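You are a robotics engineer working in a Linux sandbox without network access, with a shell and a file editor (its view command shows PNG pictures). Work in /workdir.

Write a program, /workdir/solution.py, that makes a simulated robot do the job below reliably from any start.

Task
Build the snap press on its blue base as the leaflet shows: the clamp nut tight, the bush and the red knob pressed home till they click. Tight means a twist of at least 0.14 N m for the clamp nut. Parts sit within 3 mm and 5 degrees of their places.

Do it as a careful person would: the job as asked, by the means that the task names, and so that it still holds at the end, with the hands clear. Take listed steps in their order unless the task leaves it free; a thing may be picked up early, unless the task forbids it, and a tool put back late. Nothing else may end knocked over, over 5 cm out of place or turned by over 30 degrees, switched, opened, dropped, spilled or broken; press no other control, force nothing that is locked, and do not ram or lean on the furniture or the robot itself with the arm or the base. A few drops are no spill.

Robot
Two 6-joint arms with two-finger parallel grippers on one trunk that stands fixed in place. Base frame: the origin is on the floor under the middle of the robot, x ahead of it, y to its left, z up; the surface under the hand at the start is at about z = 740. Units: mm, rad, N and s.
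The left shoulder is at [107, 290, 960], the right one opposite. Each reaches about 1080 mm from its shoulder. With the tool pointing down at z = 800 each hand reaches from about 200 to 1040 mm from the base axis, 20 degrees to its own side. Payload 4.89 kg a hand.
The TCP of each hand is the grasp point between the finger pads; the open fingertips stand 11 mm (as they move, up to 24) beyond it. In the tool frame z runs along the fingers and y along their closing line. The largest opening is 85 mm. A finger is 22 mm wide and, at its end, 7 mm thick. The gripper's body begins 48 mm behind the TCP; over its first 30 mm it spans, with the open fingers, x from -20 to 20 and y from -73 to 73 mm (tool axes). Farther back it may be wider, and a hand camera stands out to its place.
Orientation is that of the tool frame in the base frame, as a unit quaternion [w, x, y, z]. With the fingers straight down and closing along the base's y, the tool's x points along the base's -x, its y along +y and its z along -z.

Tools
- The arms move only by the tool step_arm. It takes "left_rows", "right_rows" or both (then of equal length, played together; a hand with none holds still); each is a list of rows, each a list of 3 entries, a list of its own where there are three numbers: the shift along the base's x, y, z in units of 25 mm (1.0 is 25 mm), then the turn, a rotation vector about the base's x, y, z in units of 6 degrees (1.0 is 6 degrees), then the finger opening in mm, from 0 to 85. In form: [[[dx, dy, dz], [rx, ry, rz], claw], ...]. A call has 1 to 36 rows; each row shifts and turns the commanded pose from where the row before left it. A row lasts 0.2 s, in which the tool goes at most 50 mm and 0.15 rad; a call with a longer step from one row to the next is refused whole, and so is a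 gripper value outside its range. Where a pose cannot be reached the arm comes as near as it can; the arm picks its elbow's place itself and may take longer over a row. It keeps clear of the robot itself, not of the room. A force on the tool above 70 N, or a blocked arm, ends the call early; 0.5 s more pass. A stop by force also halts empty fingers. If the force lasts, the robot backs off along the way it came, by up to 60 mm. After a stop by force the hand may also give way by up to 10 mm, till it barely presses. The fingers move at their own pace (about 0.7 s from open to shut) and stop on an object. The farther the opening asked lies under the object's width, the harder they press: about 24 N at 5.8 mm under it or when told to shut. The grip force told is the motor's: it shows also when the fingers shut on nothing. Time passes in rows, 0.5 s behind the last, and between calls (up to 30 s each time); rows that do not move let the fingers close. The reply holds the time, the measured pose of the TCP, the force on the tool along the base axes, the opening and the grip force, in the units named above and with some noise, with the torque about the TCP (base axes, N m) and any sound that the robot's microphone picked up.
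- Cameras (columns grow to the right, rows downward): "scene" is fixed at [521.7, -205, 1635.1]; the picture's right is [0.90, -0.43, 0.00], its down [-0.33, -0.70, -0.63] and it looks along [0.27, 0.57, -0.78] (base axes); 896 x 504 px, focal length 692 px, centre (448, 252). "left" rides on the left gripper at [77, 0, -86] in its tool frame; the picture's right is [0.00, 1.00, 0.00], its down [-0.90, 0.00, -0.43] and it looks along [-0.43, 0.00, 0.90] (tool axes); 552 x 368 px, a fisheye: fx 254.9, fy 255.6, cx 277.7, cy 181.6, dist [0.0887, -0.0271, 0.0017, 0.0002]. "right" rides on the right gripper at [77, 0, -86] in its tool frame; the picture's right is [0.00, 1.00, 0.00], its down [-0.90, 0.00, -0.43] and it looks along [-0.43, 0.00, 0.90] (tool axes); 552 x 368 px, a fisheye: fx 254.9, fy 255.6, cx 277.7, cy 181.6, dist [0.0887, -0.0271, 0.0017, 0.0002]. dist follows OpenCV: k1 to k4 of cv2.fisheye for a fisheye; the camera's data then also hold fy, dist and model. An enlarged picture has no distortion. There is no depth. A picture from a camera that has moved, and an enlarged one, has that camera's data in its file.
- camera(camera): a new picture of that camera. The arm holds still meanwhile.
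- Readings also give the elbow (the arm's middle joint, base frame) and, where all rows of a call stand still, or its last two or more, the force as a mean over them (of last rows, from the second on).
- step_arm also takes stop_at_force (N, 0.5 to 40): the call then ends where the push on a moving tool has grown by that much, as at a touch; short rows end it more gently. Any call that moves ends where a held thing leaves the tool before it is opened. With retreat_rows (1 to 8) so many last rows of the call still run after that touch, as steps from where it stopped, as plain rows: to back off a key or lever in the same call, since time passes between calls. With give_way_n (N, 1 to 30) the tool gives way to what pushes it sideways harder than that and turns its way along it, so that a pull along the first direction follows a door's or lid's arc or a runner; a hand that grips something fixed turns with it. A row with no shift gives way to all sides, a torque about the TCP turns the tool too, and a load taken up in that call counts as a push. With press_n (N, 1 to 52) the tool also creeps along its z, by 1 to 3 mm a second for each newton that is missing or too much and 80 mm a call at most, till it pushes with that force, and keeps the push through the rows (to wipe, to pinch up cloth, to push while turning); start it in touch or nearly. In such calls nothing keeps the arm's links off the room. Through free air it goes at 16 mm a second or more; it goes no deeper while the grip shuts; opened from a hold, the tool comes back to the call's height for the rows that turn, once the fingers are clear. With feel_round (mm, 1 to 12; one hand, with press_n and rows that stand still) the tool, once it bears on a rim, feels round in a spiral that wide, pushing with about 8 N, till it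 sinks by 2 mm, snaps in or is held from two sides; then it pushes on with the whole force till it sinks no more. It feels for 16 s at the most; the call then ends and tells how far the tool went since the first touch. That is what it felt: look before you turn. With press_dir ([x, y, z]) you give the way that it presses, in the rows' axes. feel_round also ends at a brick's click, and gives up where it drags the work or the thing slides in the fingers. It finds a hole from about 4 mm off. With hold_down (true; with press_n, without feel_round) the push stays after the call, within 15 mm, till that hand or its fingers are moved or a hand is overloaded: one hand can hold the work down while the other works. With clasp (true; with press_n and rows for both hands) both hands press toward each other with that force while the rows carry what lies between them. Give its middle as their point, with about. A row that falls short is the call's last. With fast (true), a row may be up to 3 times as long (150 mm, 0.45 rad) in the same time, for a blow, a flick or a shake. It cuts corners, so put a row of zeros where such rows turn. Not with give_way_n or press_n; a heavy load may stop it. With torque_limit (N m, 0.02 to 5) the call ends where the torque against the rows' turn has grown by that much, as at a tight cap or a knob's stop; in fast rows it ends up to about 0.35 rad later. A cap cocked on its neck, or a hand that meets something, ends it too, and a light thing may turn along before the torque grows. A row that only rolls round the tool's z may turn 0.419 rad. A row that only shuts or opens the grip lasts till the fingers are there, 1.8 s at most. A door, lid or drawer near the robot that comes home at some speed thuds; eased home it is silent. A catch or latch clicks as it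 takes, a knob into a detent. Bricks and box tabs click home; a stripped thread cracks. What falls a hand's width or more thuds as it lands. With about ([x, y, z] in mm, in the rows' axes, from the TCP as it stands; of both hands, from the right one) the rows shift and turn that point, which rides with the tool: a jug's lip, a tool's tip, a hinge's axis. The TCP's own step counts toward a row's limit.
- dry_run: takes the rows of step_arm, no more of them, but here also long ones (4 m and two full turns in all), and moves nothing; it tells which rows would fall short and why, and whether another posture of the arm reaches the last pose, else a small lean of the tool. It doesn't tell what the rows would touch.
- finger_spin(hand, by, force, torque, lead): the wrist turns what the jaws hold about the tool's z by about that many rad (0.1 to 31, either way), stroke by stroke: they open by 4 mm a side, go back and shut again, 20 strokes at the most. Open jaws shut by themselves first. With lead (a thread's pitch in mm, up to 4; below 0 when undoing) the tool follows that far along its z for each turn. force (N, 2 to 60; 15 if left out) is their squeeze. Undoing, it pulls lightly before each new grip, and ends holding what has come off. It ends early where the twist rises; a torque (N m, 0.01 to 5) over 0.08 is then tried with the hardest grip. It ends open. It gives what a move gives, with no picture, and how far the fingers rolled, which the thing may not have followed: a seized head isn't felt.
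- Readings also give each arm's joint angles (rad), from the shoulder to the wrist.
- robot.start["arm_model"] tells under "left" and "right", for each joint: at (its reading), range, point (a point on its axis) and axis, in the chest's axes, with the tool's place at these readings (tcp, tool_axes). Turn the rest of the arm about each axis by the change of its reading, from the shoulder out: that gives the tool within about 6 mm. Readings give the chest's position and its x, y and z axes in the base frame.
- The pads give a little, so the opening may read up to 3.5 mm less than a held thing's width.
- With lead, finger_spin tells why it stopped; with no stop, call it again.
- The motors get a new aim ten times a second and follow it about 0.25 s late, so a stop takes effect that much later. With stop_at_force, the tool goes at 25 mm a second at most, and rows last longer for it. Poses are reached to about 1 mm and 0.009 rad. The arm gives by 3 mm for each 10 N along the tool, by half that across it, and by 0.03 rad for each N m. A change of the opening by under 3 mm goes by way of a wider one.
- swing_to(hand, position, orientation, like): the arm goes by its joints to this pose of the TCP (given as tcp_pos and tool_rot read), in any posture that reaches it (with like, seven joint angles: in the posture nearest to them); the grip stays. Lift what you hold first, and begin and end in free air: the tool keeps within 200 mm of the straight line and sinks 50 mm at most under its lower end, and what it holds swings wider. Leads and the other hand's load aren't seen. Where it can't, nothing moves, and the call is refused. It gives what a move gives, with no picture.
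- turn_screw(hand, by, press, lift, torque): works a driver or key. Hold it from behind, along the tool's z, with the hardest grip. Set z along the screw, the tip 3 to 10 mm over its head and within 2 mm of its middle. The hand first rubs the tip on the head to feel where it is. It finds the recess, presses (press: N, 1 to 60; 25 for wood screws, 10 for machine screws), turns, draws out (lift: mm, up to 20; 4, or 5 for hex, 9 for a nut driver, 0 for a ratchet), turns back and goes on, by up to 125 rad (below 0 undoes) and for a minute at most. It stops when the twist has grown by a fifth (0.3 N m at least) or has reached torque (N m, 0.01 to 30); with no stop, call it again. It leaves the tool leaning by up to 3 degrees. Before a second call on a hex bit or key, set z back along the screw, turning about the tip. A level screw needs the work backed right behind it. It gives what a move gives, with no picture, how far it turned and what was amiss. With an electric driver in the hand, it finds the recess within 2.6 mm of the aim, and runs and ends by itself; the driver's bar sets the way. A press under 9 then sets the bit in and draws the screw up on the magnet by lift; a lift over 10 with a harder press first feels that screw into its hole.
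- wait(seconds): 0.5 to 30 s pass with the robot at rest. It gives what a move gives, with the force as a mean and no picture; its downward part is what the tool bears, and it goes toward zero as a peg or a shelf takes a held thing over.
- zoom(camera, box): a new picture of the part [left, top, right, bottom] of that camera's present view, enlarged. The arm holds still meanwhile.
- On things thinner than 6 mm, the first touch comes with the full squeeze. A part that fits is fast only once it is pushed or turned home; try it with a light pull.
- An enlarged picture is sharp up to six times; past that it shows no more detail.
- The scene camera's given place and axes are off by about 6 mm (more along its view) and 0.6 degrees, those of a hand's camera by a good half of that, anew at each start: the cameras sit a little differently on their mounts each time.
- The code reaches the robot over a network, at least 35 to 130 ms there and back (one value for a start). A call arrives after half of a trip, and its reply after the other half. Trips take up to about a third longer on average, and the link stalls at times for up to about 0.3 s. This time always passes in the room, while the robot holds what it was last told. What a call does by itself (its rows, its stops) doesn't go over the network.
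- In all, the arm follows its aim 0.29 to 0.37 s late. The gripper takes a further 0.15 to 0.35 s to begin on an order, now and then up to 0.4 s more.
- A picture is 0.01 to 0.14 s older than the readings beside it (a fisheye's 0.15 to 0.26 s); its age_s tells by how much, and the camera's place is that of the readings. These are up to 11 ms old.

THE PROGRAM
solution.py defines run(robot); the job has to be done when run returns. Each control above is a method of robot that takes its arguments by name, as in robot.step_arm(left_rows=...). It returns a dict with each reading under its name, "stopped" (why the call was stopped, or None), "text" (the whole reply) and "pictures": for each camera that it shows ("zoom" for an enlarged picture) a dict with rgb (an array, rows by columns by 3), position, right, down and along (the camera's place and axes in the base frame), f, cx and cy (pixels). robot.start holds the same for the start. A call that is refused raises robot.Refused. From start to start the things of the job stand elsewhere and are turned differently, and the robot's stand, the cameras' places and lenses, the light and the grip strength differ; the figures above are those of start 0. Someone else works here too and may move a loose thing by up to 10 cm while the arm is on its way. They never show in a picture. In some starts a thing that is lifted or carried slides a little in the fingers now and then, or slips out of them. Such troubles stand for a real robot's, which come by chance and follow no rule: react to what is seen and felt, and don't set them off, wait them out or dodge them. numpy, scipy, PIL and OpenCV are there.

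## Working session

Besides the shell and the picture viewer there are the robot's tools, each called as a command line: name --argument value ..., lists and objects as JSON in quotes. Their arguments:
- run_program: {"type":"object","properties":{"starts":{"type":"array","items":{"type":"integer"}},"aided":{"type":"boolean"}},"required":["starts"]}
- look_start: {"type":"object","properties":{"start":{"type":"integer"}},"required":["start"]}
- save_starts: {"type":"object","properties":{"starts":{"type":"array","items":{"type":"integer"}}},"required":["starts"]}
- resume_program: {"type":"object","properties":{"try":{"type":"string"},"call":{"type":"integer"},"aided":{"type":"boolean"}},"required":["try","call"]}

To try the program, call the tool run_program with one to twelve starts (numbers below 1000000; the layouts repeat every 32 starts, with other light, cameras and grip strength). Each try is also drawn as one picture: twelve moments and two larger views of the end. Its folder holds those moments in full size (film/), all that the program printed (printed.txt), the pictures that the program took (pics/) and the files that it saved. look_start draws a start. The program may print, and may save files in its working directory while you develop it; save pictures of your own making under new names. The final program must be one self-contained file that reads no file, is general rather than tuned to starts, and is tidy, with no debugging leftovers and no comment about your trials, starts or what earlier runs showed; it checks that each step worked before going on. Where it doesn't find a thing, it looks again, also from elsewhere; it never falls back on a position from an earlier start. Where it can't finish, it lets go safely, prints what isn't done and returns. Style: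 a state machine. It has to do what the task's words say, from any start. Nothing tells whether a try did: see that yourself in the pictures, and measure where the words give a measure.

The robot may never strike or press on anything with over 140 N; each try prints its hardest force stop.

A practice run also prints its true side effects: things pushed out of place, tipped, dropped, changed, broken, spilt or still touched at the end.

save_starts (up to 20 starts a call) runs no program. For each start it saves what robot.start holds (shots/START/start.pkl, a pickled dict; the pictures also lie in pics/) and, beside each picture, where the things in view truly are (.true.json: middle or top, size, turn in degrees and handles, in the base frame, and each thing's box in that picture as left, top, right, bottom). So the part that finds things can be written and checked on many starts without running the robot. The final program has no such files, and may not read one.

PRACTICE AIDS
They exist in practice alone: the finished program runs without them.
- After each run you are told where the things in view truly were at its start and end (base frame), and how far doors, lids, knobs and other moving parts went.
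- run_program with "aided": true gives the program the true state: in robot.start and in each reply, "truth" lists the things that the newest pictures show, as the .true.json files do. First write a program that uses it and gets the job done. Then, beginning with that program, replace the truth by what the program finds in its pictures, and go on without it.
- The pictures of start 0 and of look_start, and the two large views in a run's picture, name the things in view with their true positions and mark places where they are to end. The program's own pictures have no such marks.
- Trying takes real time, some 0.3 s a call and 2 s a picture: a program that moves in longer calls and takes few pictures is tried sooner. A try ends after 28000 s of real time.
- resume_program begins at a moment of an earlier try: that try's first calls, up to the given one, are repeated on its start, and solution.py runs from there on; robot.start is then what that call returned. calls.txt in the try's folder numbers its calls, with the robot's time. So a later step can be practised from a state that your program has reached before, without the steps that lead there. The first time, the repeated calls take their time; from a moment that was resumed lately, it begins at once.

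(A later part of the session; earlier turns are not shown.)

```bash
cd /workdir && ls -la . src dev runs && cat build.sh && wc -l src/*.py && cat src/00_head.py src/10_shapes.py
```

```text
.:
total 120
drwxr-xr-x  8 agent agent  4096 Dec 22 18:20 .
drwxr-xr-x 22 root  root   4096 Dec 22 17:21 ..
-rwxr-xr-x  1 agent agent    95 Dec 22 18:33 build.sh
drwxr-xr-x  2 agent agent  4096 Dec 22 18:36 dev
drwxr-xr-x  2 agent agent  4096 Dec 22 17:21 pics
drwxr-xr-x 19 agent agent  4096 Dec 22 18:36 runs
drwxr-xr-x 18 agent agent  4096 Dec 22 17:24 shots
-rw-r--r--  1 agent agent 76622 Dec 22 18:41 solution.py
drwxr-xr-x  2 agent agent  4096 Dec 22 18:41 src
drwxr-xr-x  3 agent agent  4096 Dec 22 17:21 start0
-rw-r--r--  1 agent agent   626 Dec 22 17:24 tl.py
-rw-r--r--  1 agent agent   739 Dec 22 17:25 tr.py

dev:
total 148
drwxr-xr-x 2 agent agent  4096 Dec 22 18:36 .
drwxr-xr-x 8 agent agent  4096 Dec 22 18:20 ..
-rw-r--r-- 1 agent agent  3377 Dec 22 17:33 ba.py
-rw-r--r-- 1 agent agent  2883 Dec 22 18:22 ba2.py
-rw-r--r-- 1 agent agent  5163 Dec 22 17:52 base.py
-rw-r--r-- 1 agent agent 76622 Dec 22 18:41 core.py
-rw-r--r-- 1 agent agent  4721 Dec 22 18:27 fitdims.py
-rw-r--r-- 1 agent agent   957 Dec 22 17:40 o1.py
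-rw-r--r-- 1 agent agent  1109 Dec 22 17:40 o2.py
-rw-r--r-- 1 agent agent   852 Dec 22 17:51 o3.py
-rw-r--r-- 1 agent agent   979 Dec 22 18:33 replay.py
-rw-r--r-- 1 agent agent   625 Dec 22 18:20 t1.py
-rw-r--r-- 1 agent agent   308 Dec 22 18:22 t2.py
-rw-r--r-- 1 agent agent   595 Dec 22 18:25 t3.py
-rw-r--r-- 1 agent agent   858 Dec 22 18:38 t4.py
-rw-r--r-- 1 agent agent  1045 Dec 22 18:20 vt.py
-rw-r--r-- 1 agent agent  2116 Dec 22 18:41 wrap.py

runs:
total 76
drwxr-xr-x 19 agent agent 4096 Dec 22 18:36 .
drwxr-xr-x  8 agent agent 4096 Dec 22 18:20 ..
drwxr-xr-x  4 agent agent 4096 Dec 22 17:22 001_start0
drwxr-xr-x  4 agent agent 4096 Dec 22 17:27 003_start0
drwxr-xr-x  4 agent agent 4096 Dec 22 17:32 004_start1
drwxr-xr-x  4 agent agent 4096 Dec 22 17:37 005_start1
drwxr-xr-x  4 agent agent 4096 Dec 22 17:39 006_start1
drwxr-xr-x  4 agent agent 4096 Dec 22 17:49 007_start1
drwxr-xr-x  4 agent agent 4096 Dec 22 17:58 008_start1
drwxr-xr-x  4 agent agent 4096 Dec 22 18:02 009_start1
drwxr-xr-x  4 agent agent 4096 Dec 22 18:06 010_start1
drwxr-xr-x  4 agent agent 4096 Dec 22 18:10 011_start1
drwxr-xr-x  4 agent agent 4096 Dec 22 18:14 012_start33
drwxr-xr-x  4 agent agent 4096 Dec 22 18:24 013_start33
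drwxr-xr-x  4 agent agent 4096 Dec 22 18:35 014_start0
drwxr-xr-x  4 agent agent 4096 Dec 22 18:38 015_start14
drwxr-xr-x  4 agent agent 4096 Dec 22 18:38 015_start4
drwxr-xr-x  4 agent agent 4096 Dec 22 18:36 015_start5
drwxr-xr-x  4 agent agent 4096 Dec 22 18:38 015_start8

src:
total 92
drwxr-xr-x 2 agent agent  4096 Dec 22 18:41 .
drwxr-xr-x 8 agent agent  4096 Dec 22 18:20 ..
-rw-r--r-- 1 agent agent  2554 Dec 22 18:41 00_head.py
-rw-r--r-- 1 agent agent  6832 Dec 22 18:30 10_shapes.py
-rw-r--r-- 1 agent agent 11313 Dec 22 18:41 20_vision.py
-rw-r--r-- 1 agent agent  7297 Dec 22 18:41 30_room.py
-rw-r--r-- 1 agent agent  7026 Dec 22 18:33 40_arm.py
-rw-r--r-- 1 agent agent 20319 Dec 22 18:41 50_eye.py
-rw-r--r-- 1 agent agent  4815 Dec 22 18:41 60_plan.py
-rw-r--r-- 1 agent agent 14350 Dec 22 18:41 90_job.py
#!/bin/sh
cd /workdir; cat src/[0-9]*.py dev/wrap.py > dev/core.py; cp dev/core.py solution.py
   95 src/00_head.py
  127 src/10_shapes.py
  235 src/20_vision.py
  132 src/30_room.py
  157 src/40_arm.py
  371 src/50_eye.py
   98 src/60_plan.py
  317 src/90_job.py
 1532 total
"""Builds the snap press with the left hand, as the leaflet shows.

The hand camera is calibrated on the blue base, parts are found by fitting their outlines to
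enlarged pictures, grasps and paths are checked against a model of the room, and a state
machine takes the leaflet's steps in order and checks each one. Units: mm, rad, N.
"""
import math
from dataclasses import dataclass, field

import cv2
import numpy as np
from scipy.ndimage import binary_fill_holes, map_coordinates
from scipy.optimize import least_squares
from scipy.spatial import cKDTree
from scipy.spatial.transform import Rotation
from scipy.stats import theilslopes

# --------------------------------------------------------------------------- geometry

X, Y, Z = np.eye(3)
DEG = math.pi / 180
DOWN = np.diag([-1.0, 1.0, -1.0])


def rotation(vector):
    return Rotation.from_rotvec(vector).as_matrix()


def rotvec(matrix):
    return Rotation.from_matrix(matrix).as_rotvec()


def frame(place=(0, 0, 0), axes=np.eye(3)):
    """Homogeneous transforms; places and axes may be stacks."""
    place, axes = np.asarray(place, float), np.asarray(axes, float)
    out = np.zeros(np.broadcast_shapes(place.shape[:-1], axes.shape[:-2]) + (4, 4))
    out[..., :3, :3], out[..., :3, 3], out[..., 3, 3] = axes, place, 1
    return out


def spin(angle):
    return frame(axes=rotation(np.multiply.outer(angle, Z)))


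def moved(pose, shift):
    return frame(pose[..., :3, 3] + shift, pose[..., :3, :3])


def inverse(pose):
    return np.linalg.inv(pose)


def apply(pose, points):
    return points @ np.swapaxes(pose[..., :3, :3], -1, -2) + pose[..., None, :3, 3]


def point(pose, local):
    return pose[..., :3, :3] @ np.asarray(local, float) + pose[..., :3, 3]


def length(vectors):
    return np.linalg.norm(vectors, axis=-1)


def unit(vectors):
    return vectors / np.maximum(length(vectors), 1e-9)[..., None]


def wrap(angle):
    return (angle + math.pi) % math.tau - math.pi


def angle_between(a, b):
    return np.arccos(np.clip(np.sum(a * b, -1), -1, 1))


def heading(vector):
    return math.atan2(vector[1], vector[0])


def circle(count):
    return np.arange(count) * math.tau / count


def tool_axes(yaw, lean=(0, 0)):
    """A downward tool, turned by yaw, its tip then leant toward the given horizontal vector."""
    return rotation([lean[1], -lean[0], 0]) @ rotation(yaw * Z) @ DOWN


def yaw_and_lean(axes):
    along = axes[:, 2]
    lean = unit(along[:2]) * angle_between(along, -Z)
    return heading(rotation([-lean[1], lean[0], 0]) @ -axes[:, 0]), lean


# --------------------------------------------------------------------------- the kit


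def loop(half, corner, height, at=(0, 0)):
    """A level rounded rectangle; a circle where its corner radius equals its half sizes."""
    angles = (np.arange(4)[:, None] + np.linspace(0, 1, 10)) * math.pi / 2
    sides = np.array([[1, 1], [-1, 1], [-1, -1], [1, -1]])[:, None]
    plan = sides * (np.array(half) - corner) + corner * np.stack([np.cos(angles), np.sin(angles)], -1)
    return np.column_stack([plan.reshape(-1, 2) + at, np.full(angles.size, height)])


def ring(radius, height, at=(0, 0)):
    return loop((radius, radius), radius, height, at)


@dataclass
class Piece:
    """A convex piece: a rounded rectangle drawn up through (inset, height) pairs.

    Its top and bottom marks are the edges and prints on those faces.
    """
    half: tuple
    corner: float
    profile: list
    top: list = field(default_factory=list)
    bottom: list = field(default_factory=list)
    at: tuple = (0, 0)
    outlined: bool = True

    def __post_init__(self):
        self.points = np.vstack([loop(np.array(self.half) - inset, max(self.corner - inset, 0), h, self.at)
                                 for inset, h in self.profile])
        low, high = self.profile[0][1], self.profile[-1][1]
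        self.middle = np.array([*self.at, (low + high) / 2])
        self.core = np.array([self.half[0] - self.corner, self.half[1] - self.corner, (high - low) / 2])

    def distance(self, points):
        """Signed distance of points, in the part's frame, from the piece's upright hull."""
        x, y, z = np.moveaxis(np.abs(points - self.middle) - self.core, -1, 0)
        flat = np.hypot(np.maximum(x, 0), np.maximum(y, 0)) + np.minimum(np.maximum(x, y), 0) - self.corner
        return np.hypot(np.maximum(flat, 0), np.maximum(z, 0)) + np.minimum(np.maximum(flat, z), 0)


def turned(profile, **more):
    """A round piece from (radius, height) pairs."""
    radius = max(r for r, _ in profile)
    return Piece((radius, radius), radius, [(radius - r, h) for r, h in profile], **more)


@dataclass(eq=False)
class Shape:
    """A part in its own frame: the origin under its middle, z up as it is built in."""
    name: str
    colour: str
    pieces: list
    rests: tuple = (0,)       # tilts of its axis, in degrees, in which it lies still
    width: float = 0          # across the jaws
    band: tuple = (0, 0)      # heights between which the jaws take it
    is_round: bool = True
    reversible: bool = False  # the same either way up

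    def __post_init__(self):
        self.points = np.vstack([piece.points for piece in self.pieces])
        self.height = self.points[:, 2].max()
        self.middle = np.array([0, 0, self.height / 2])
        self.reach = length(self.points - self.middle).max()

    def distance(self, points):
        return np.min([piece.distance(points) for piece in self.pieces], axis=0)

    def resting(self, xy, floor, yaw, tilt):
        """Its pose when it lies on a floor with its middle over xy."""
        axes = rotation(yaw * Z) @ rotation(tilt * DEG * Y)
        middle = axes @ self.middle
        return frame([xy[0] - middle[0], xy[1] - middle[1], floor - (self.points @ axes[2]).min()], axes)


PLATE_TOP, COLUMN_TOP, STUD_TOP, PIN_TOP = 16.0, 85.5, 101.5, 23.2
COLUMN_AT, PIN_AT = (-45.0, 0.0), (40.0, 0.0)
SQUARE_AT, BORE_AT = (-42.5, 0.0), (42.5, 0.0)
FLANGE_FOOT, COLLAR_FOOT, COLLAR_TOP = 20.8, 77.5, 87.5
RAM_AT = (-25.0, 0.0, 4.0)

SCREWS = [ring(4.1, PLATE_TOP + 0.2, (x, y)) for x in (-68.1, 68.1) for y in (-30.05, 30.05)]
BASE = Shape("base", "blue", is_round=False, pieces=[
    Piece((80, 41.7), 4.5, [(4, 0), (1.2, 1.2), (0, 4), (0, 12), (1.2, 14.8), (4, PLATE_TOP)], top=SCREWS),
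    turned([(4, PLATE_TOP), (4, PIN_TOP - 1), (3, PIN_TOP)], at=PIN_AT, top=[ring(3, PIN_TOP, PIN_AT)]),
    Piece((9, 9), 0, [(0, PLATE_TOP), (0, COLUMN_TOP - 1.6), (1.6, COLUMN_TOP)], at=COLUMN_AT,
          top=[loop((9, 9), 0, COLUMN_TOP - 1.6, COLUMN_AT)]),
    turned([(3.9, COLUMN_TOP), (3.9, STUD_TOP - 1), (2.9, STUD_TOP)], at=COLUMN_AT,
           top=[ring(2.9, STUD_TOP, COLUMN_AT)])])
DIE = Shape("lower die", "steel", rests=(0, 90, 180), width=20, band=(2, 14.4), pieces=[
    turned([(10, 0), (10, 14.4), (8.5, 16)], top=[ring(10, 14.4), ring(6.1, 16)],
           bottom=[ring(10, 0), ring(4.6, 0)])])
SPACER = Shape("column spacer", "black", rests=(0, 90), width=35, band=(22, 45), reversible=True, pieces=[
    turned([(16.5, 0), (17.5, 1), (17.5, 45), (16.5, 46)], top=[ring(17.5, 45), ring(13.2, 44.9)],
           bottom=[ring(17.5, 1), ring(13.2, 1.1)])])
HEAD_EDGES = [((61.3, 19), 19, (0, 0)), ((9.3, 9.3), 0, SQUARE_AT), ((9.1, 9.1), 9.1, BORE_AT)]
HEAD = Shape("press head", "blue", rests=(0, 180), width=38, band=(4, 26), is_round=False, pieces=[
    Piece((61.3, 19), 19, [(0, 0), (0, 26)],
          top=[loop(half, corner, 26, at) for half, corner, at in HEAD_EDGES + [((20, 9.1), 0, (0, 0))]],
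          bottom=[loop(half, corner, 0, at) for half, corner, at in HEAD_EDGES])])
NUT = Shape("clamp nut", "steel", rests=(0, 90, 180), width=34, band=(5.5, 15.5), pieces=[
    turned([(10, 0), (10, 5.5)], bottom=[ring(10, 0), ring(4.6, 0)]),
    turned([(16.5, 5.5), (16.5, 15.3), (15.8, 16)], top=[ring(15.8, 16), ring(4.6, 16)],
           bottom=[ring(16.2, 5.5)])])
BUSH = Shape("guide bush", "gold", rests=(0, 74, 180), width=28, band=(FLANGE_FOOT, 28.5), pieces=[
    turned([(7.5, 0), (8.8, 1.4), (8.8, FLANGE_FOOT)], bottom=[ring(7.5, 0), ring(6.3, 0.4)]),
    turned([(14, FLANGE_FOOT), (14, 28.4), (13.4, 29)], top=[ring(13.7, 28.7), ring(6.8, 29)],
           bottom=[ring(14, FLANGE_FOOT)])])
SPRING = Shape("return spring", "gold", rests=(0, 90), width=22, band=(12, 30), reversible=True, pieces=[
    turned([(9.4, 0), (10.4, 1), (10.4, 29), (9.4, 30)], top=[ring(8.5, 29.2), ring(10.4, 29.2)],
           bottom=[ring(8.5, 0.8), ring(10.4, 0.8)])])
RAM = Shape("press ram", "steel", rests=(85.5,), width=24, band=(COLLAR_FOOT, COLLAR_TOP), pieces=[
    turned([(4.9, 0), (5.9, 1), (5.9, COLLAR_FOOT)]),
    turned([(12, COLLAR_FOOT), (12, COLLAR_TOP - 0.7), (11.3, COLLAR_TOP)],
           top=[ring(11.8, COLLAR_TOP - 0.4)], bottom=[ring(12, COLLAR_FOOT)]),
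    turned([(3.9, COLLAR_TOP), (3.9, 101), (3, 102)], top=[ring(3, 102)])])
DOME = [(22 * math.cos(a) ** 0.9, 19.5 + 9.5 * math.sin(a)) for a in np.linspace(0, 1.5, 10)]
KNOB = Shape("palm knob", "red", rests=(0, 47, 90, 180), width=44, band=(12, 20), pieces=[
    turned([(11, 0), (11, 11.5)], bottom=[ring(11, 0), ring(4.5, 0)]),
    turned([(21, 11.5), (22, 12.5), *DOME])])
BLOCK = Shape("ram block", "wood", is_round=False, pieces=[
    Piece((50, 30), 1, [(0, 0), (0, 3.6)]),
    Piece((50, 22), 0, [(0, 3.6), (0, 33.8)], top=[loop((50, 22), 0, 33.8), ring(9.6, 33.8, (25, 0))])])
```

```bash
cd /workdir && cat src/20_vision.py src/30_room.py
```

```text
# --------------------------------------------------------------------------- pictures

SIGHT_STEPS = np.array([0.8, 2, 4, 7, 11, 16, 22, 29, 37, 46, 56, 67, 79, 92, 106, 121, 137])
CHROMA_GAIN = 2.0
EDGE_FLOOR = 0.12  # per mm: the slope of tone that counts as half an edge


class View:
    """One picture with its camera, a pinhole or a fisheye."""

    def __init__(self, picture):
        self.rgb = picture["rgb"]
        self.pose = frame(picture["position"], np.column_stack([picture[k] for k in ("right", "down", "along")]))
        self.carrier = self.pose  # the frame on which the camera is mounted
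        self.focal = np.array([picture["f"], picture.get("fy", picture["f"])], float)
        self.centre = np.array([picture["cx"], picture["cy"]], float)
        self.dist = picture.get("dist")
        self.size = np.array(self.rgb.shape[1::-1])
        self.blocked = np.zeros(self.rgb.shape[:2], bool)
        logs = np.log(cv2.GaussianBlur(self.rgb.astype(np.float32), (0, 0), 0.7) + 14)
        self.tone = np.dstack([logs[..., 1], logs[..., 0] - logs[..., 1], logs[..., 2] - logs[..., 1]])
        self.slopes = {}
        self.things = {}  # shape: pose of what may stand in the way

    @property
    def eye(self):
        return self.pose[:3, 3]

    def bend(self, angle):
        return angle * np.polyval([*self.dist[::-1], 1], angle ** 2)

    def project(self, points):
        local = (points - self.eye) @ self.pose[:3, :3]
        if self.dist is None:
            return self.centre + self.focal * local[..., :2] / np.maximum(local[..., 2:], 1)
        angle = np.arctan2(length(local[..., :2]), local[..., 2])
        return self.centre + self.focal * unit(local[..., :2]) * self.bend(angle)[..., None]

    def rays(self, pixels):
        flat = (np.asarray(pixels, float) - self.centre) / self.focal
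        if self.dist is not None:
            angles = np.linspace(0, 1.5, 200)
            flat = unit(flat) * np.tan(np.interp(length(flat), self.bend(angles), angles))[..., None]
        return unit(np.concatenate([flat, np.ones_like(flat[..., :1])], -1)) @ self.pose[:3, :3].T

    def ground(self, pixels, height):
        rays = self.rays(pixels)
        return self.eye + rays * ((height - self.eye[2]) / np.minimum(rays[..., 2], -1e-3))[..., None]

    def scale(self, place):
        """Pixels for each mm at a place."""
        if self.dist is None:
            return self.focal[0] / max((place - self.eye) @ self.pose[:3, 2], 1)
        return self.focal[0] / length(place - self.eye)

    def shows(self, pixels):
        inside = np.all((pixels > 2) & (pixels < self.size - 3), -1)
        return inside & ~self.pick(self.blocked, pixels)

    @property
    def grid(self):
        return np.stack(np.meshgrid(*map(np.arange, self.size)), -1)

    def block(self, centres, radii):
        """Marks what lies behind the given balls, or outside the lens's circle, as not shown."""
        rays = self.rays(self.grid[1::3, 1::3]).astype(np.float32)
        sight = centres - self.eye
        hidden = rays @ unit(sight).T > np.cos(np.arcsin(np.minimum(radii / length(sight), 1)))
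        hidden = hidden.any(-1) | (rays @ self.pose[:3, 2] < math.cos(60 * DEG))
        self.blocked = cv2.resize(hidden.astype(np.uint8), tuple(self.size), interpolation=cv2.INTER_NEAREST) > 0

    def pick(self, image, pixels):
        at = np.clip(np.rint(pixels), 0, self.size - 1).astype(int)
        return image[at[..., 1], at[..., 0]]

    def edges(self, blur):
        """The tone's slopes as doubled-angle vectors, so that an edge's sign does not matter."""
        blur = round(max(blur, 0.6), 1)
        if blur not in self.slopes:
            smooth = cv2.GaussianBlur(self.tone * np.float32([1, CHROMA_GAIN, CHROMA_GAIN]), (0, 0), blur)
            dy, dx = np.gradient(smooth, axis=(0, 1))
            self.slopes[blur] = ((dx + 1j * dy) ** 2).sum(-1).astype(np.complex64)
        return self.slopes[blur]

    def silhouette(self, shape, pose, grow=0.0):
        mask = np.zeros(self.blocked.shape, np.uint8)
        rim = int(2 * grow * self.scale(pose[:3, 3]))
        for piece in shape.pieces:
            hull = cv2.convexHull(np.clip(self.project(apply(pose, piece.points)), -4e3, 4e3).round().astype(np.int32))
            cv2.fillConvexPoly(mask, hull, 1)
            if rim:
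                cv2.polylines(mask, [hull], True, 1, rim)
        return mask > 0


def resample(points, spacing):
    """Even steps along a closed line, with the line's direction at each."""
    closed = np.vstack([points, points[:1]])
    run = np.concatenate([[0], np.cumsum(length(np.diff(closed, axis=0)))])
    count = int(np.clip(run[-1] / spacing, 28, 110))
    steps = (np.arange(count) + 0.5) * run[-1] / count
    along = [np.column_stack([np.interp((steps + lead) % run[-1], run, column) for column in closed.T])
             for lead in (0, -0.4, 0.4)]
    return along[0], unit(along[2] - along[1])


@dataclass
class Outline:
    """Points on the edges of a part that a view should show, and their normals in the picture."""
    points: np.ndarray
    pixels: np.ndarray
    normals: np.ndarray
    marked: np.ndarray
    seen: float

    @property
    def doubled(self):
        return (self.normals[:, 0] - 1j * self.normals[:, 1]) ** 2


def outline(shape, pose, view, spacing=1.2):
    eye = point(inverse(pose), view.eye)
    found = []
    for piece in shape.pieces:
        lines = [(mark, True) for mark in piece.top if eye[2] > mark[0, 2] + 0.12 * length(eye)]
        lines += [(mark, True) for mark in piece.bottom if eye[2] < mark[0, 2] - 0.12 * length(eye)]
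        if piece.outlined:
            pixels = view.project(apply(pose, piece.points)).astype(np.float32)
            lines.append((piece.points[cv2.convexHull(pixels, returnPoints=False).ravel()], False))
        for line, marked in lines:
            points, along = resample(line, spacing)
            sight = points[:, None] + unit(eye - points)[:, None] * SIGHT_STEPS[:, None]
            free = np.ones(len(points), bool)
            for other in shape.pieces:
                if other is not piece:
                    free &= other.distance(sight).min(1) > 0
            found.append((points[free], along[free], np.full(free.sum(), marked)))
    points, along, marked = (np.concatenate(column) for column in zip(*found))
    pixels = view.project(apply(pose, points))
    normals = unit(view.project(apply(pose, points + 0.1 * along)) - pixels)[:, ::-1] * [1, -1]
    shown = view.shows(pixels)
    sight = apply(pose, points[:, None] + unit(eye - points)[:, None] * SIGHT_STEPS[:, None])
    for other, place in view.things.items():
        if other is not shape and length(sight - point(place, other.middle)).min() < other.reach:
            shown &= other.distance(apply(inverse(place), sight)).min(1) > -0.5
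    return Outline(points[shown], pixels[shown], normals[shown], marked[shown], shown.mean())


def firmness(slopes, scale):
    """Slopes squashed to unit length at most, so that faint and strong edges count alike."""
    return slopes / (np.abs(slopes) + (EDGE_FLOOR / scale) ** 2)


def match(view, line, scale, window):
    """For each outline point: how far along its normal the picture's edge lies, and how clear it is."""
    slopes = view.edges(0.14 * scale)
    offsets = np.linspace(-1, 1, 21) * max(window * scale, 2.0)
    at = line.pixels[:, None] + line.normals[:, None] * offsets[:, None]
    sampled = map_coordinates(slopes, [at[..., 1], at[..., 0]], order=1, mode="nearest")
    strength = np.sqrt(np.maximum((sampled * line.doubled[:, None]).real, 0))
    inner = strength[:, 1:-1]
    peaks = inner * ((inner >= strength[:, :-2]) & (inner > strength[:, 2:]))
    best = np.argmax(np.sqrt(peaks) * np.exp(-(offsets[1:-1] / offsets[-1]) ** 2), 1)
    rows = np.arange(len(best))
    before, here, after = (strength[rows, best + k] for k in range(3))
    fine = np.clip(0.5 * (before - after) / np.minimum(before - 2 * here + after, -1e-9), -0.5, 0.5)
    clear = (firmness(sampled[rows, best + 1], scale) * line.doubled).real * (peaks[rows, best] > 0)
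    return offsets[best + 1] + fine * (offsets[1] - offsets[0]), np.maximum(clear, 0)


def nudged(pose, pivot, twist):
    """The pose shifted by twist[:3] and turned by twist[3:] about a point."""
    return frame(pivot + twist[:3], rotation(twist[3:])) @ moved(pose, -pivot)


def freedoms(shifts=(), turns=()):
    """Twists that a fit may use, each as long as the error to be expected along it."""
    return np.array([[*s, 0, 0, 0] for s in shifts] + [[0, 0, 0, *t] for t in turns], float)


def refine(shape, pose, views, twists, pivot=None, windows=(1.6, 1.3, 1.0, 0.8, 0.6, 0.5)):
    """Draws a pose onto the edges in the views, along the given twists."""
    pivot = shape.middle if pivot is None else pivot
    total = np.zeros(len(twists))
    for window in windows:
        centre = point(pose, pivot)
        rows, misses, weights = [], [], []
        for view in views:
            line, scale = outline(shape, pose, view), view.scale(centre)
            offset, clear = match(view, line, scale, window)
            points = apply(pose, line.points)
            flows = [view.project(points + 0.01 * (t[:3] + np.cross(t[3:], points - centre))) - line.pixels
                     for t in twists]
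            rows.append(np.column_stack([np.sum(flow * line.normals, 1) for flow in flows]) * 100 / scale)
            misses.append(offset / scale)
            weights.append(clear)
        rows, misses, weights = np.vstack(rows), np.concatenate(misses), np.concatenate(weights)
        step = np.zeros(len(twists))
        for _ in range(4):
            robust = weights / (1 + ((misses - rows @ step) / (0.35 * window)) ** 2)
            step = np.linalg.solve(rows.T * robust @ rows + np.eye(len(twists)), rows.T @ (robust * misses) - total)
        total += step
        pose = nudged(pose, centre, step @ twists)
    return pose


def slide(shape, pose, view, spread, plane=(X, Y)):
    """The best fit of the outline when only shifted in a plane, by up to spread; with its score."""
    line, scale = outline(shape, pose, view, spacing=2.5), view.scale(point(pose, shape.middle))
    if len(line.points) < 12:
        return -1.0, pose
    slopes = firmness(view.edges(0.5 * scale), 1.5 * scale)
    steps = np.arange(-spread, spread + 0.1, 0.7)
    shifts = np.stack(np.meshgrid(steps, steps), -1).reshape(-1, 2) @ np.array(plane)
    shifts = shifts[length(shifts) <= spread + 0.4]
    pixels = view.project(apply(pose, line.points) + shifts[:, None])
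    scores = (view.pick(slopes, pixels) * line.doubled).real.mean(1)
    return scores.max(), moved(pose, shifts[scores.argmax()])


def best(fits, count=1):
    """The highest rated of some (rating, ...) tuples."""
    return sorted(fits, key=lambda fit: -fit[0])[:count]


def support(shape, pose, view):
    """The share of the outline that lies on clear edges."""
    line, scale = outline(shape, pose, view), view.scale(point(pose, shape.middle))
    if len(line.points) < 20:
        return 0.0
    offset, clear = match(view, line, scale, 0.9)
    weights = np.where(line.marked, 1.0, 0.4 if shape.colour == "steel" else 1.0)
    return float(np.average(clear * np.exp(-(offset / (0.55 * scale + 0.3)) ** 2), weights=weights))


# --------------------------------------------------------------------------- the arm's body and the room

AXIS_AT, SHOULDER_HEIGHT = np.array([60.0, 420.0]), 960.0
UPPER_ARM, FOREARM, SIDE_STEP, WRIST_LINK, TOOL_LENGTH = 425.0, 392.0, 134.0, 100.0, 242.0
ROLL_LIMIT = 2.9
CAMERA_AT = np.array([77.0, 0.0, -86.0])
WIDE = 85.0
ARM_RADII = np.array([42, 44, 56, 56, 50, 62, 52, 52, 75.0])
WALL_MARGIN, LOOSE_MARGIN, FIXED_MARGIN = 11.0, 2.5, 0.5
CLUTTER_RADIUS, CLUTTER_HEIGHT = 7.0, 40.0


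def fingertip(opening):
    """How far the fingertips stand beyond the TCP."""
    return 24 - 57.15 + math.sqrt(57.15 ** 2 - (opening / 2 - 5.5) ** 2)


def hand_balls(opening):
    """The gripper as balls (x, y, z, radius) in the tool frame: those of the fingers, and the rest."""
    side, tip, share = opening / 2, fingertip(opening), (opening - 20) / 65
    inner, outer = np.array([side + 8, tip - 44]), np.array([side + 27, tip - 50])
    knuckle, root = np.array([59 + 4 * share, -72 - 20 * share]), np.array([13, -77])
    finger = [(x, side + 3.5, tip - back, 3.5) for x in (-7.5, 0, 7.5) for back in (3.5, 10, 16, 22, 28, 34)]
    finger += [(x, side + y, tip - 1, 1) for x in (-9.5, 9.5) for y in (1, 6)]
    finger += [(x, side + 9, tip - back, 4.5) for x in (-3, 3) for back in (11, 19, 27, 35)]
    links = [(x, *at, 8) for x in (-12, 0, 12) for at in np.linspace(inner, root, 4)]
    links += [(x, *at, 9) for x in (-6, 6) for at in np.linspace(inner, outer, 3)[1:]]
    links += [(x, *at, 9) for x in (-6, 6) for at in np.linspace(outer, knuckle, 4)[1:]]
    links += [(0, 14, -69, 21), (0, 28, -84, 21), (0, 48, -88, 15), (-42, 8, -98, 21)]
    body = [(0, 0, -112, 41), (82, 0, -100, 24), (55, 0, -118, 17), (-42, 0, -118, 22)]
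    mirror = np.array([1, -1, 1, 1])
    return np.vstack([finger, finger * mirror]), np.vstack([links, links * mirror, body])


def arm_posture(tools, spare=0):
    """For tool poses: the centres of the arm's balls, the last joint's angle, and what is in reach."""
    along = tools[..., :3, 2]
    wrist = tools[..., :3, 3] - TOOL_LENGTH * along
    plan = wrist[..., :2] - AXIS_AT
    turn = np.arctan2(plan[..., 1], plan[..., 0]) + np.arcsin(np.minimum(SIDE_STEP / length(plan), 1))
    ahead = np.stack([np.cos(turn), np.sin(turn), 0 * turn], -1)
    across = np.cross(Z, ahead)
    link = unit(np.cross(along, across))
    bend = wrist - WRIST_LINK * link
    end = bend + SIDE_STEP * across
    shoulder = np.array([*AXIS_AT, SHOULDER_HEIGHT])
    span = length(end - shoulder)
    lift = np.arccos(np.clip((span ** 2 + UPPER_ARM ** 2 - FOREARM ** 2) / (2 * span * UPPER_ARM), -1, 1))
    line = unit(end - shoulder)
    elbow = shoulder + UPPER_ARM * (np.cos(lift)[..., None] * line + np.sin(lift)[..., None] * np.cross(line, across))
    roll = np.arctan2(np.sum(np.cross(link, tools[..., :3, 0]) * along, -1), -np.sum(link * tools[..., :3, 0], -1))
    reachable = ((span < UPPER_ARM + FOREARM - 12 - spare) & (span > 200) & (np.sum((end - shoulder) * ahead, -1) > 110)
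                 & (np.abs(roll) < ROLL_LIMIT - spare / 30) & (np.abs(np.sum(along * across, -1)) < 0.9))
    balls = [wrist + 95 * along, wrist + 50 * along, wrist, bend, (bend + end) / 2, end,
             (2 * end + elbow) / 3, (end + 2 * elbow) / 3, elbow]
    return np.stack(balls, -2), roll, reachable


class Room:
    """What is known of the table, its bounds and the things on it."""

    def __init__(self):
        self.table = 740.0
        self.front = self.right = -math.inf
        self.walls = []     # (point, normal toward the free side)
        self.things = {}    # shape: pose
        self.fixed = {BASE}
        self.clutter = np.zeros((0, 2))

    def wall_distance(self, points):
        return np.min([(points - at) @ normal for at, normal in self.walls] + [np.full(points.shape[:-1], 1e3)], 0)

    def on_table(self, points, margin):
        return ((self.wall_distance(points) > margin) & (points[..., 0] > self.front + margin)
                & (points[..., 1] > self.right))

    def gaps(self, centres, radii, things):
        """For each set of balls, its least gap to the given things, less their margins."""
        gaps = np.full(centres.shape[:-1], 60.0)
        radii = np.broadcast_to(radii, gaps.shape)
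        for shape, pose in things.items():
            near = length(centres - point(pose, shape.middle)) - radii < shape.reach + 30
            found = shape.distance(apply(inverse(pose), centres[near])) - radii[near]
            gaps[near] = np.minimum(gaps[near], found - (FIXED_MARGIN if shape in self.fixed else LOOSE_MARGIN))
        return gaps.min(-1)

    def clutter_gaps(self, centres, radii):
        gaps = np.full(centres.shape[:-1], 60.0)
        radii = np.broadcast_to(radii, gaps.shape)
        over = centres[..., 2] - self.table - CLUTTER_HEIGHT
        low = over - radii < 20
        if len(self.clutter) and low.any():
            aside = cKDTree(self.clutter).query(centres[low][:, :2])[0] - CLUTTER_RADIUS
            gaps[low] = np.hypot(np.maximum(aside, 0), np.maximum(over[low], 0)) - radii[low]
        return gaps.min(-1)

    def without(self, shape):
        return {other: pose for other, pose in self.things.items() if other is not shape}

    def allows(self, tools, balls, spare=0):
        """Which tool poses are in reach with the arm and the hand clear of the table and the walls."""
        arm, _, allowed = arm_posture(tools, spare)
        for centres, radii, floor in ((arm, ARM_RADII, 15), (apply(tools, balls[:, :3]), balls[:, 3], 1.2)):
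            allowed &= (self.wall_distance(centres) - radii).min(-1) > WALL_MARGIN + spare
            allowed &= (centres[..., 2] - radii).min(-1) > self.table + floor
        return allowed

    def tool_gaps(self, tools, balls, things):
        """The gaps of the hand and the arm to things and to clutter."""
        centres = np.concatenate([apply(tools, balls[:, :3]), arm_posture(tools)[0]], -2)
        radii = np.concatenate([balls[:, 3], ARM_RADII + 8])
        return self.gaps(centres, radii, things), self.clutter_gaps(centres, radii)

    def floors(self):
        """Heights on which a loose part may lie, each with the thing that makes it, if any."""
        floors = [(self.table, None), (self.table + PLATE_TOP, BASE)]
        floors += [(self.things[shape][2, 3] + shape.height, shape) for shape in (HEAD, BLOCK) if shape in self.things]
        return [(height, shape) for height, shape in floors if shape is None or shape in self.things]

    def free_spots(self, shape):
        """Places on the table where a part can be set down and gripped again, the best first."""
        steps = np.arange(-240, 241, 20.0)
        spots = self.things[BASE][:3, 3] + np.stack(np.meshgrid(steps, steps, [15.0]), -1).reshape(-1, 3)
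        upright = frame(spots, tool_axes(0))
        spots = spots[self.on_table(spots, 90) & self.allows(moved(upright, 25 * Y), hand_balls(WIDE)[1])]
        radius = np.array([shape.reach + 20])
        room = np.minimum(self.gaps(spots[:, None], radius, self.without(shape)),
                          self.clutter_gaps(spots[:, None], radius))
        worth = np.minimum(room, 28) - 0.04 * length(spots - self.things[shape][:3, 3])
        return [spots[k, :2] for k in np.argsort(-worth) if room[k] > -8]
```

```bash
cd /workdir && cat src/40_arm.py src/60_plan.py
```

```text
# --------------------------------------------------------------------------- moving

ROW_SHIFT, ROW_TURN = 28.0, 0.12
TOUCH = 3.0


class Setback(Exception):
    """A move or a check did not go as planned."""


def glide(poses, roll_turns=0):
    """Even rows through tool poses; lean and yaw are blended apart, so that the yaw can go the long way."""
    marks = np.array([[*pose[:3, 3], yaw, *lean] for pose in poses for yaw, lean in [yaw_and_lean(pose[:3, :3])]])
    marks[:, 3] = np.unwrap(marks[:, 3])
    marks[len(marks) // 2:, 3] += math.tau * roll_turns
    rows = []
    for start, end in zip(marks, marks[1:]):
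        change = end - start
        count = math.ceil(max(length(change[:3]) / ROW_SHIFT, (abs(change[3]) + length(change[4:])) / ROW_TURN, 1e-3))
        rows += [frame(mark[:3], tool_axes(mark[3], mark[4:])) for mark in np.linspace(start, end, count + 1)[1:]]
    return np.array(rows)


class Arm:
    """The left arm. Rows are relative to the commanded pose, so that pose is tracked here."""

    def __init__(self, robot, room):
        self.robot, self.room = robot, room
        self.reply = robot.start
        self.command = self.pose
        self.opening = WIDE
        self.held = None
        self.in_hand = None  # the held part's pose in the tool frame
        self.clicks = 0

    @property
    def pose(self):
        w, *vector = self.reply["left_tool_rot"]
        return frame(self.reply["left_tcp_pos"], Rotation.from_quat([*vector, w]).as_matrix())

    @property
    def gap(self):
        return self.reply["left_finger_gap"]

    @property
    def part(self):
        return self.pose @ self.in_hand

    def holds(self, shape):
        return shape.width - 4 < self.gap < shape.width + 2

    def note(self, reply):
        self.reply = reply
        heard = [line for line in reply["text"].split("\n") if line.startswith("heard")]
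        self.clicks += any(word in line for line in heard for word in ("snap", "click"))

    def play(self, poses, still=0, **options):
        """Runs one row for each pose; tells whether a touch ended them."""
        poses = [*poses, *[poses[-1]] * still]
        for first in range(0, len(poses), 36):
            start, batch = self.command, poses[first:first + 36]
            rows = [[list((b[:3, 3] - a[:3, 3]) / 25), list(rotvec(b[:3, :3] @ a[:3, :3].T) / (6 * DEG)), self.opening]
                    for a, b in zip([start, *batch], batch)]
            self.note(self.robot.step_arm(left_rows=rows, **options))
            stopped = self.reply["stopped"] or ""
            touched = "stop_at_force" in options and "as was asked" in stopped
            if touched:
                way = unit(batch[-1][:3, 3] - start[:3, 3])
                self.command = moved(start, way * ((self.pose[:3, 3] - start[:3, 3]) @ way))
            elif stopped or "press_n" in options or "out of reach" in self.reply["text"]:
                self.command = self.pose
            else:
                self.command = batch[-1]
            if self.held and not self.holds(self.held):
                raise Setback(f"the {self.held.name} left the fingers")
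            if touched:
                return True
            if stopped and "press_n" not in options:
                raise Setback(stopped)
        return False

    def go(self, pose, still=0):
        self.play(glide([self.command, pose]), still)

    def rise(self, by):
        """Goes straight up, as far of the way as the arm reaches."""
        tries = moved(self.command, np.linspace(by, 0, 6)[:, None] * Z)
        self.go(tries[np.argmax(arm_posture(tries)[2])])

    def settle(self, pose, at=(0, 0, 0)):
        """Goes to a pose and takes out the error that the joints' friction leaves at a point of the tool."""
        self.go(pose, still=1)
        for _ in range(5):
            error = point(pose, at) - point(self.pose, at)
            if length(error) < 0.4:
                break
            self.go(moved(self.command, 0.7 * error))

    def probe(self, shift, force=TOUCH, pace=5.0):
        """Moves along a straight line till something pushes back; tells whether it did."""
        shares = np.linspace(0, 1, math.ceil(length(shift) / pace) + 1)[1:]
        return self.play(moved(self.command, shares[:, None] * shift), stop_at_force=force)

    def lower_to(self, height, force=TOUCH, pace=5.0):
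        return self.probe(min(height - self.pose[2, 3], -0.1) * Z, force, pace)

    def feel_down(self, force, width):
        self.play([self.command], still=1, press_n=force, feel_round=width, press_dir=[0, 0, -1])

    def set_fingers(self, opening):
        self.opening = opening
        self.play([self.command])

    def let_go(self, opening):
        self.held = None
        self.set_fingers(opening)

    def load(self):
        """Points that fill the held part, in the tool frame."""
        low, high = self.held.points.min(0), self.held.points.max(0)
        grid = np.stack(np.meshgrid(*[np.linspace(a, b, int((b - a) / 8) + 2) for a, b in zip(low, high)]), -1)
        grid = grid.reshape(-1, 3)
        return apply(self.in_hand, grid[self.held.distance(grid) < 3])

    def route(self, goal):
        """The lowest arched way to a pose that keeps clear of the room, or None."""
        room, start = self.room, self.command
        hand = np.vstack(hand_balls(self.held.width if self.held else self.opening))
        balls = np.vstack([hand, np.pad(self.load(), ((0, 0), (0, 1)))]) if self.held else hand
        things = room.without(self.held)
        ends = np.minimum(*room.tool_gaps(np.array([start, goal]), balls, things))
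        low, high = sorted((start[2, 3], goal[2, 3]))
        heights = [high + lift for lift in (0, 25, 55, 90, 140, 200)]
        arches = [(start[2, 3], goal[2, 3], 0), ((low + high) / 2, high, 0), *[(h, h, 0) for h in heights]]
        arches += [(h, h, back) for back in (50, 120) for h in heights[1::2]]
        for first, second, back in arches:
            tops = [moved(end, max(h - end[2, 3], 0) * Z - back * unit(X + Y))
                    for end, h in ((start, first), (goal, second))]
            for turns in (0, 1, -1):
                rows = glide([start, *tops, goal], turns)
                if np.abs(np.diff(arm_posture(np.array([start, *rows]))[1])).max() > 1:
                    continue
                tried = np.concatenate([rows, frame((rows[1:, :3, 3] + rows[:-1, :3, 3]) / 2, rows[1:, :3, :3])])
                away = np.array([length(tried[:, :3, 3] - end[:3, 3]) for end in (start, goal)])
                needed = np.minimum((ends[:, None] - 1 + 0.15 * away).min(0), 14)
                allowed = room.allows(tried, hand) | (away[0] < 30)
                if allowed.all() and (np.minimum(*room.tool_gaps(tried, balls, things)) >= needed).all():
                    return rows
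        return None

    def travel(self, goal, still=0):
        rows = self.route(goal)
        if rows is None:
            raise Setback("there is no clear way for the arm")
        self.play(rows, still)


# --------------------------------------------------------------------------- choosing grips

PLAY = 14.0       # how much wider than a part the fingers open
MOST_LEAN = 62 * DEG
HEAD_GRIP = -16.0  # along the head, toward its square hole


def grips(shape):
    """Tool poses in a part's frame whose pads close on its band, with their costs."""
    tip, (_, links) = fingertip(shape.width), hand_balls(shape.width)
    band = np.linspace(*shape.band, 15)[:, None] * Z + (0 if shape.is_round else HEAD_GRIP) * X
    choices = [(pitch, depth, side) for pitch in np.arange(-170, 181, 10) * DEG
               for depth in (2, 3.2, 4.5, 6, 8, 11) for side in (0, -3.5, 3.5, -6, 6)]
    pitch, depth, side = np.array(choices).T
    axes = rotation(pitch[:, None] * Y) @ DOWN
    tools = frame(band.mean(0), axes) @ frame(-np.column_stack([side, 0 * side, tip - depth]))
    on_pad = apply(inverse(tools), band)
    touching = ((np.abs(on_pad[..., 0]) < 10) & (on_pad[..., 2] < tip - 0.3)).mean(1)
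    free = (shape.distance(apply(tools, links[:, :3])) - links[:, 3]).min(1) > 1
    costs = 4 * (1 - touching) + 0.06 * np.abs(side) + np.exp(-depth / 4)
    return tools[free & (touching > 0.6)], costs[free & (touching > 0.6)]


def alike(shape, pose):
    """The poses in which a part, or its grip, is the same as in the given one."""
    if shape.is_round and abs(pose[2, 2]) < 0.98:
        pose = pose @ spin(heading(pose[2, :2]))
    poses = pose @ spin(circle(24 if shape.is_round else 1))
    if shape.reversible and pose[2, 2] < 0.5:
        poses = np.concatenate([poses, poses @ frame(2 * shape.middle, rotation(math.pi * Y))])
    return poses


def stance_costs(room, shape, tools, headroom, most_lean=MOST_LEAN):
    """The cost of taking or leaving a part with each of these tool poses; infinite where it cannot be done."""
    flat = tools.reshape(-1, 4, 4)
    lean = angle_between(flat[:, :3, 2], -Z)
    shut, ajar = (np.vstack(hand_balls(opening)) for opening in (shape.width, shape.width + PLAY))
    checks = [(shut, 0), (ajar, 0), (ajar, 20), (ajar, headroom)]
    left = np.flatnonzero(lean < most_lean + 0.01)
    for balls, height in checks[:2] + checks[3:]:
        left = left[room.allows(moved(flat[left], height * Z), balls, spare=5)]
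    gaps, clutter = np.min([room.tool_gaps(moved(flat[left], height * Z), balls, room.without(shape))
                            for balls, height in checks[:3]], 0)
    costs = np.full(len(flat), math.inf)
    costs[left] = np.where(gaps > 0, (lean[left] / (30 * DEG)) ** 2 + 1.5 * np.exp(-gaps.clip(0) / 5)
                           + 5 * np.exp(-clutter.clip(-3) / 3) + 0.1 * arm_posture(flat[left])[1] ** 2, math.inf)
    return costs.reshape(tools.shape[:-2])


@dataclass
class Move:
    """A part taken with one tool pose and brought to a goal: its seat, or a spot on the table."""
    shape: Shape
    tool: np.ndarray
    in_hand: np.ndarray
    goal: np.ndarray
    to_seat: bool


class Planner:
    """Chooses how to take one part from where it lies."""

    def __init__(self, room, shape, tool_now):
        self.room, self.shape = room, shape
        self.grips, costs = grips(shape)
        if not shape.is_round:
            self.grips, costs = np.concatenate([self.grips, self.grips @ spin(math.pi)]), np.tile(costs, 2)
        self.tools = alike(shape, room.things[shape])[:, None] @ self.grips
        turning = np.arccos(np.clip((np.sum(self.tools[..., :3, :3] * tool_now[:3, :3], (-1, -2)) - 1) / 2, -1, 1))
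        self.costs = stance_costs(room, shape, self.tools, 45) + costs + 0.25 * np.sqrt(turning)

    def to(self, goals, headroom, most_lean, to_seat):
        usable = np.flatnonzero(np.isfinite(self.costs.min(0)))
        leaving = stance_costs(self.room, self.shape, goals[:, None] @ self.grips[usable], headroom, most_lean)
        totals = self.costs[:, usable].min(0) + 1.3 * leaving.min(0)
        if not np.isfinite(totals).any():
            return None
        k = np.argmin(totals)
        tool = self.tools[np.argmin(self.costs[:, usable[k]]), usable[k]]
        return Move(self.shape, tool, inverse(self.grips[usable[k]]), goals[np.argmin(leaving[:, k])], to_seat)

    def to_table(self):
        """A move to a free spot, on which the part ends as nearly upright as can be."""
        shape, room = self.shape, self.room
        for tilt in shape.rests:
            for spot in room.free_spots(shape)[:9:4]:
                move = self.to(table_poses(room, shape, spot, tilt), 30, MOST_LEAN, False)
                if move:
                    return move
        return None


def table_poses(room, shape, spot, tilt):
    poses = np.array([shape.resting(spot, room.table, yaw, tilt) for yaw in circle(12)])
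    return np.concatenate([poses, poses @ spin(math.pi)]) if shape.is_round and tilt else poses
```

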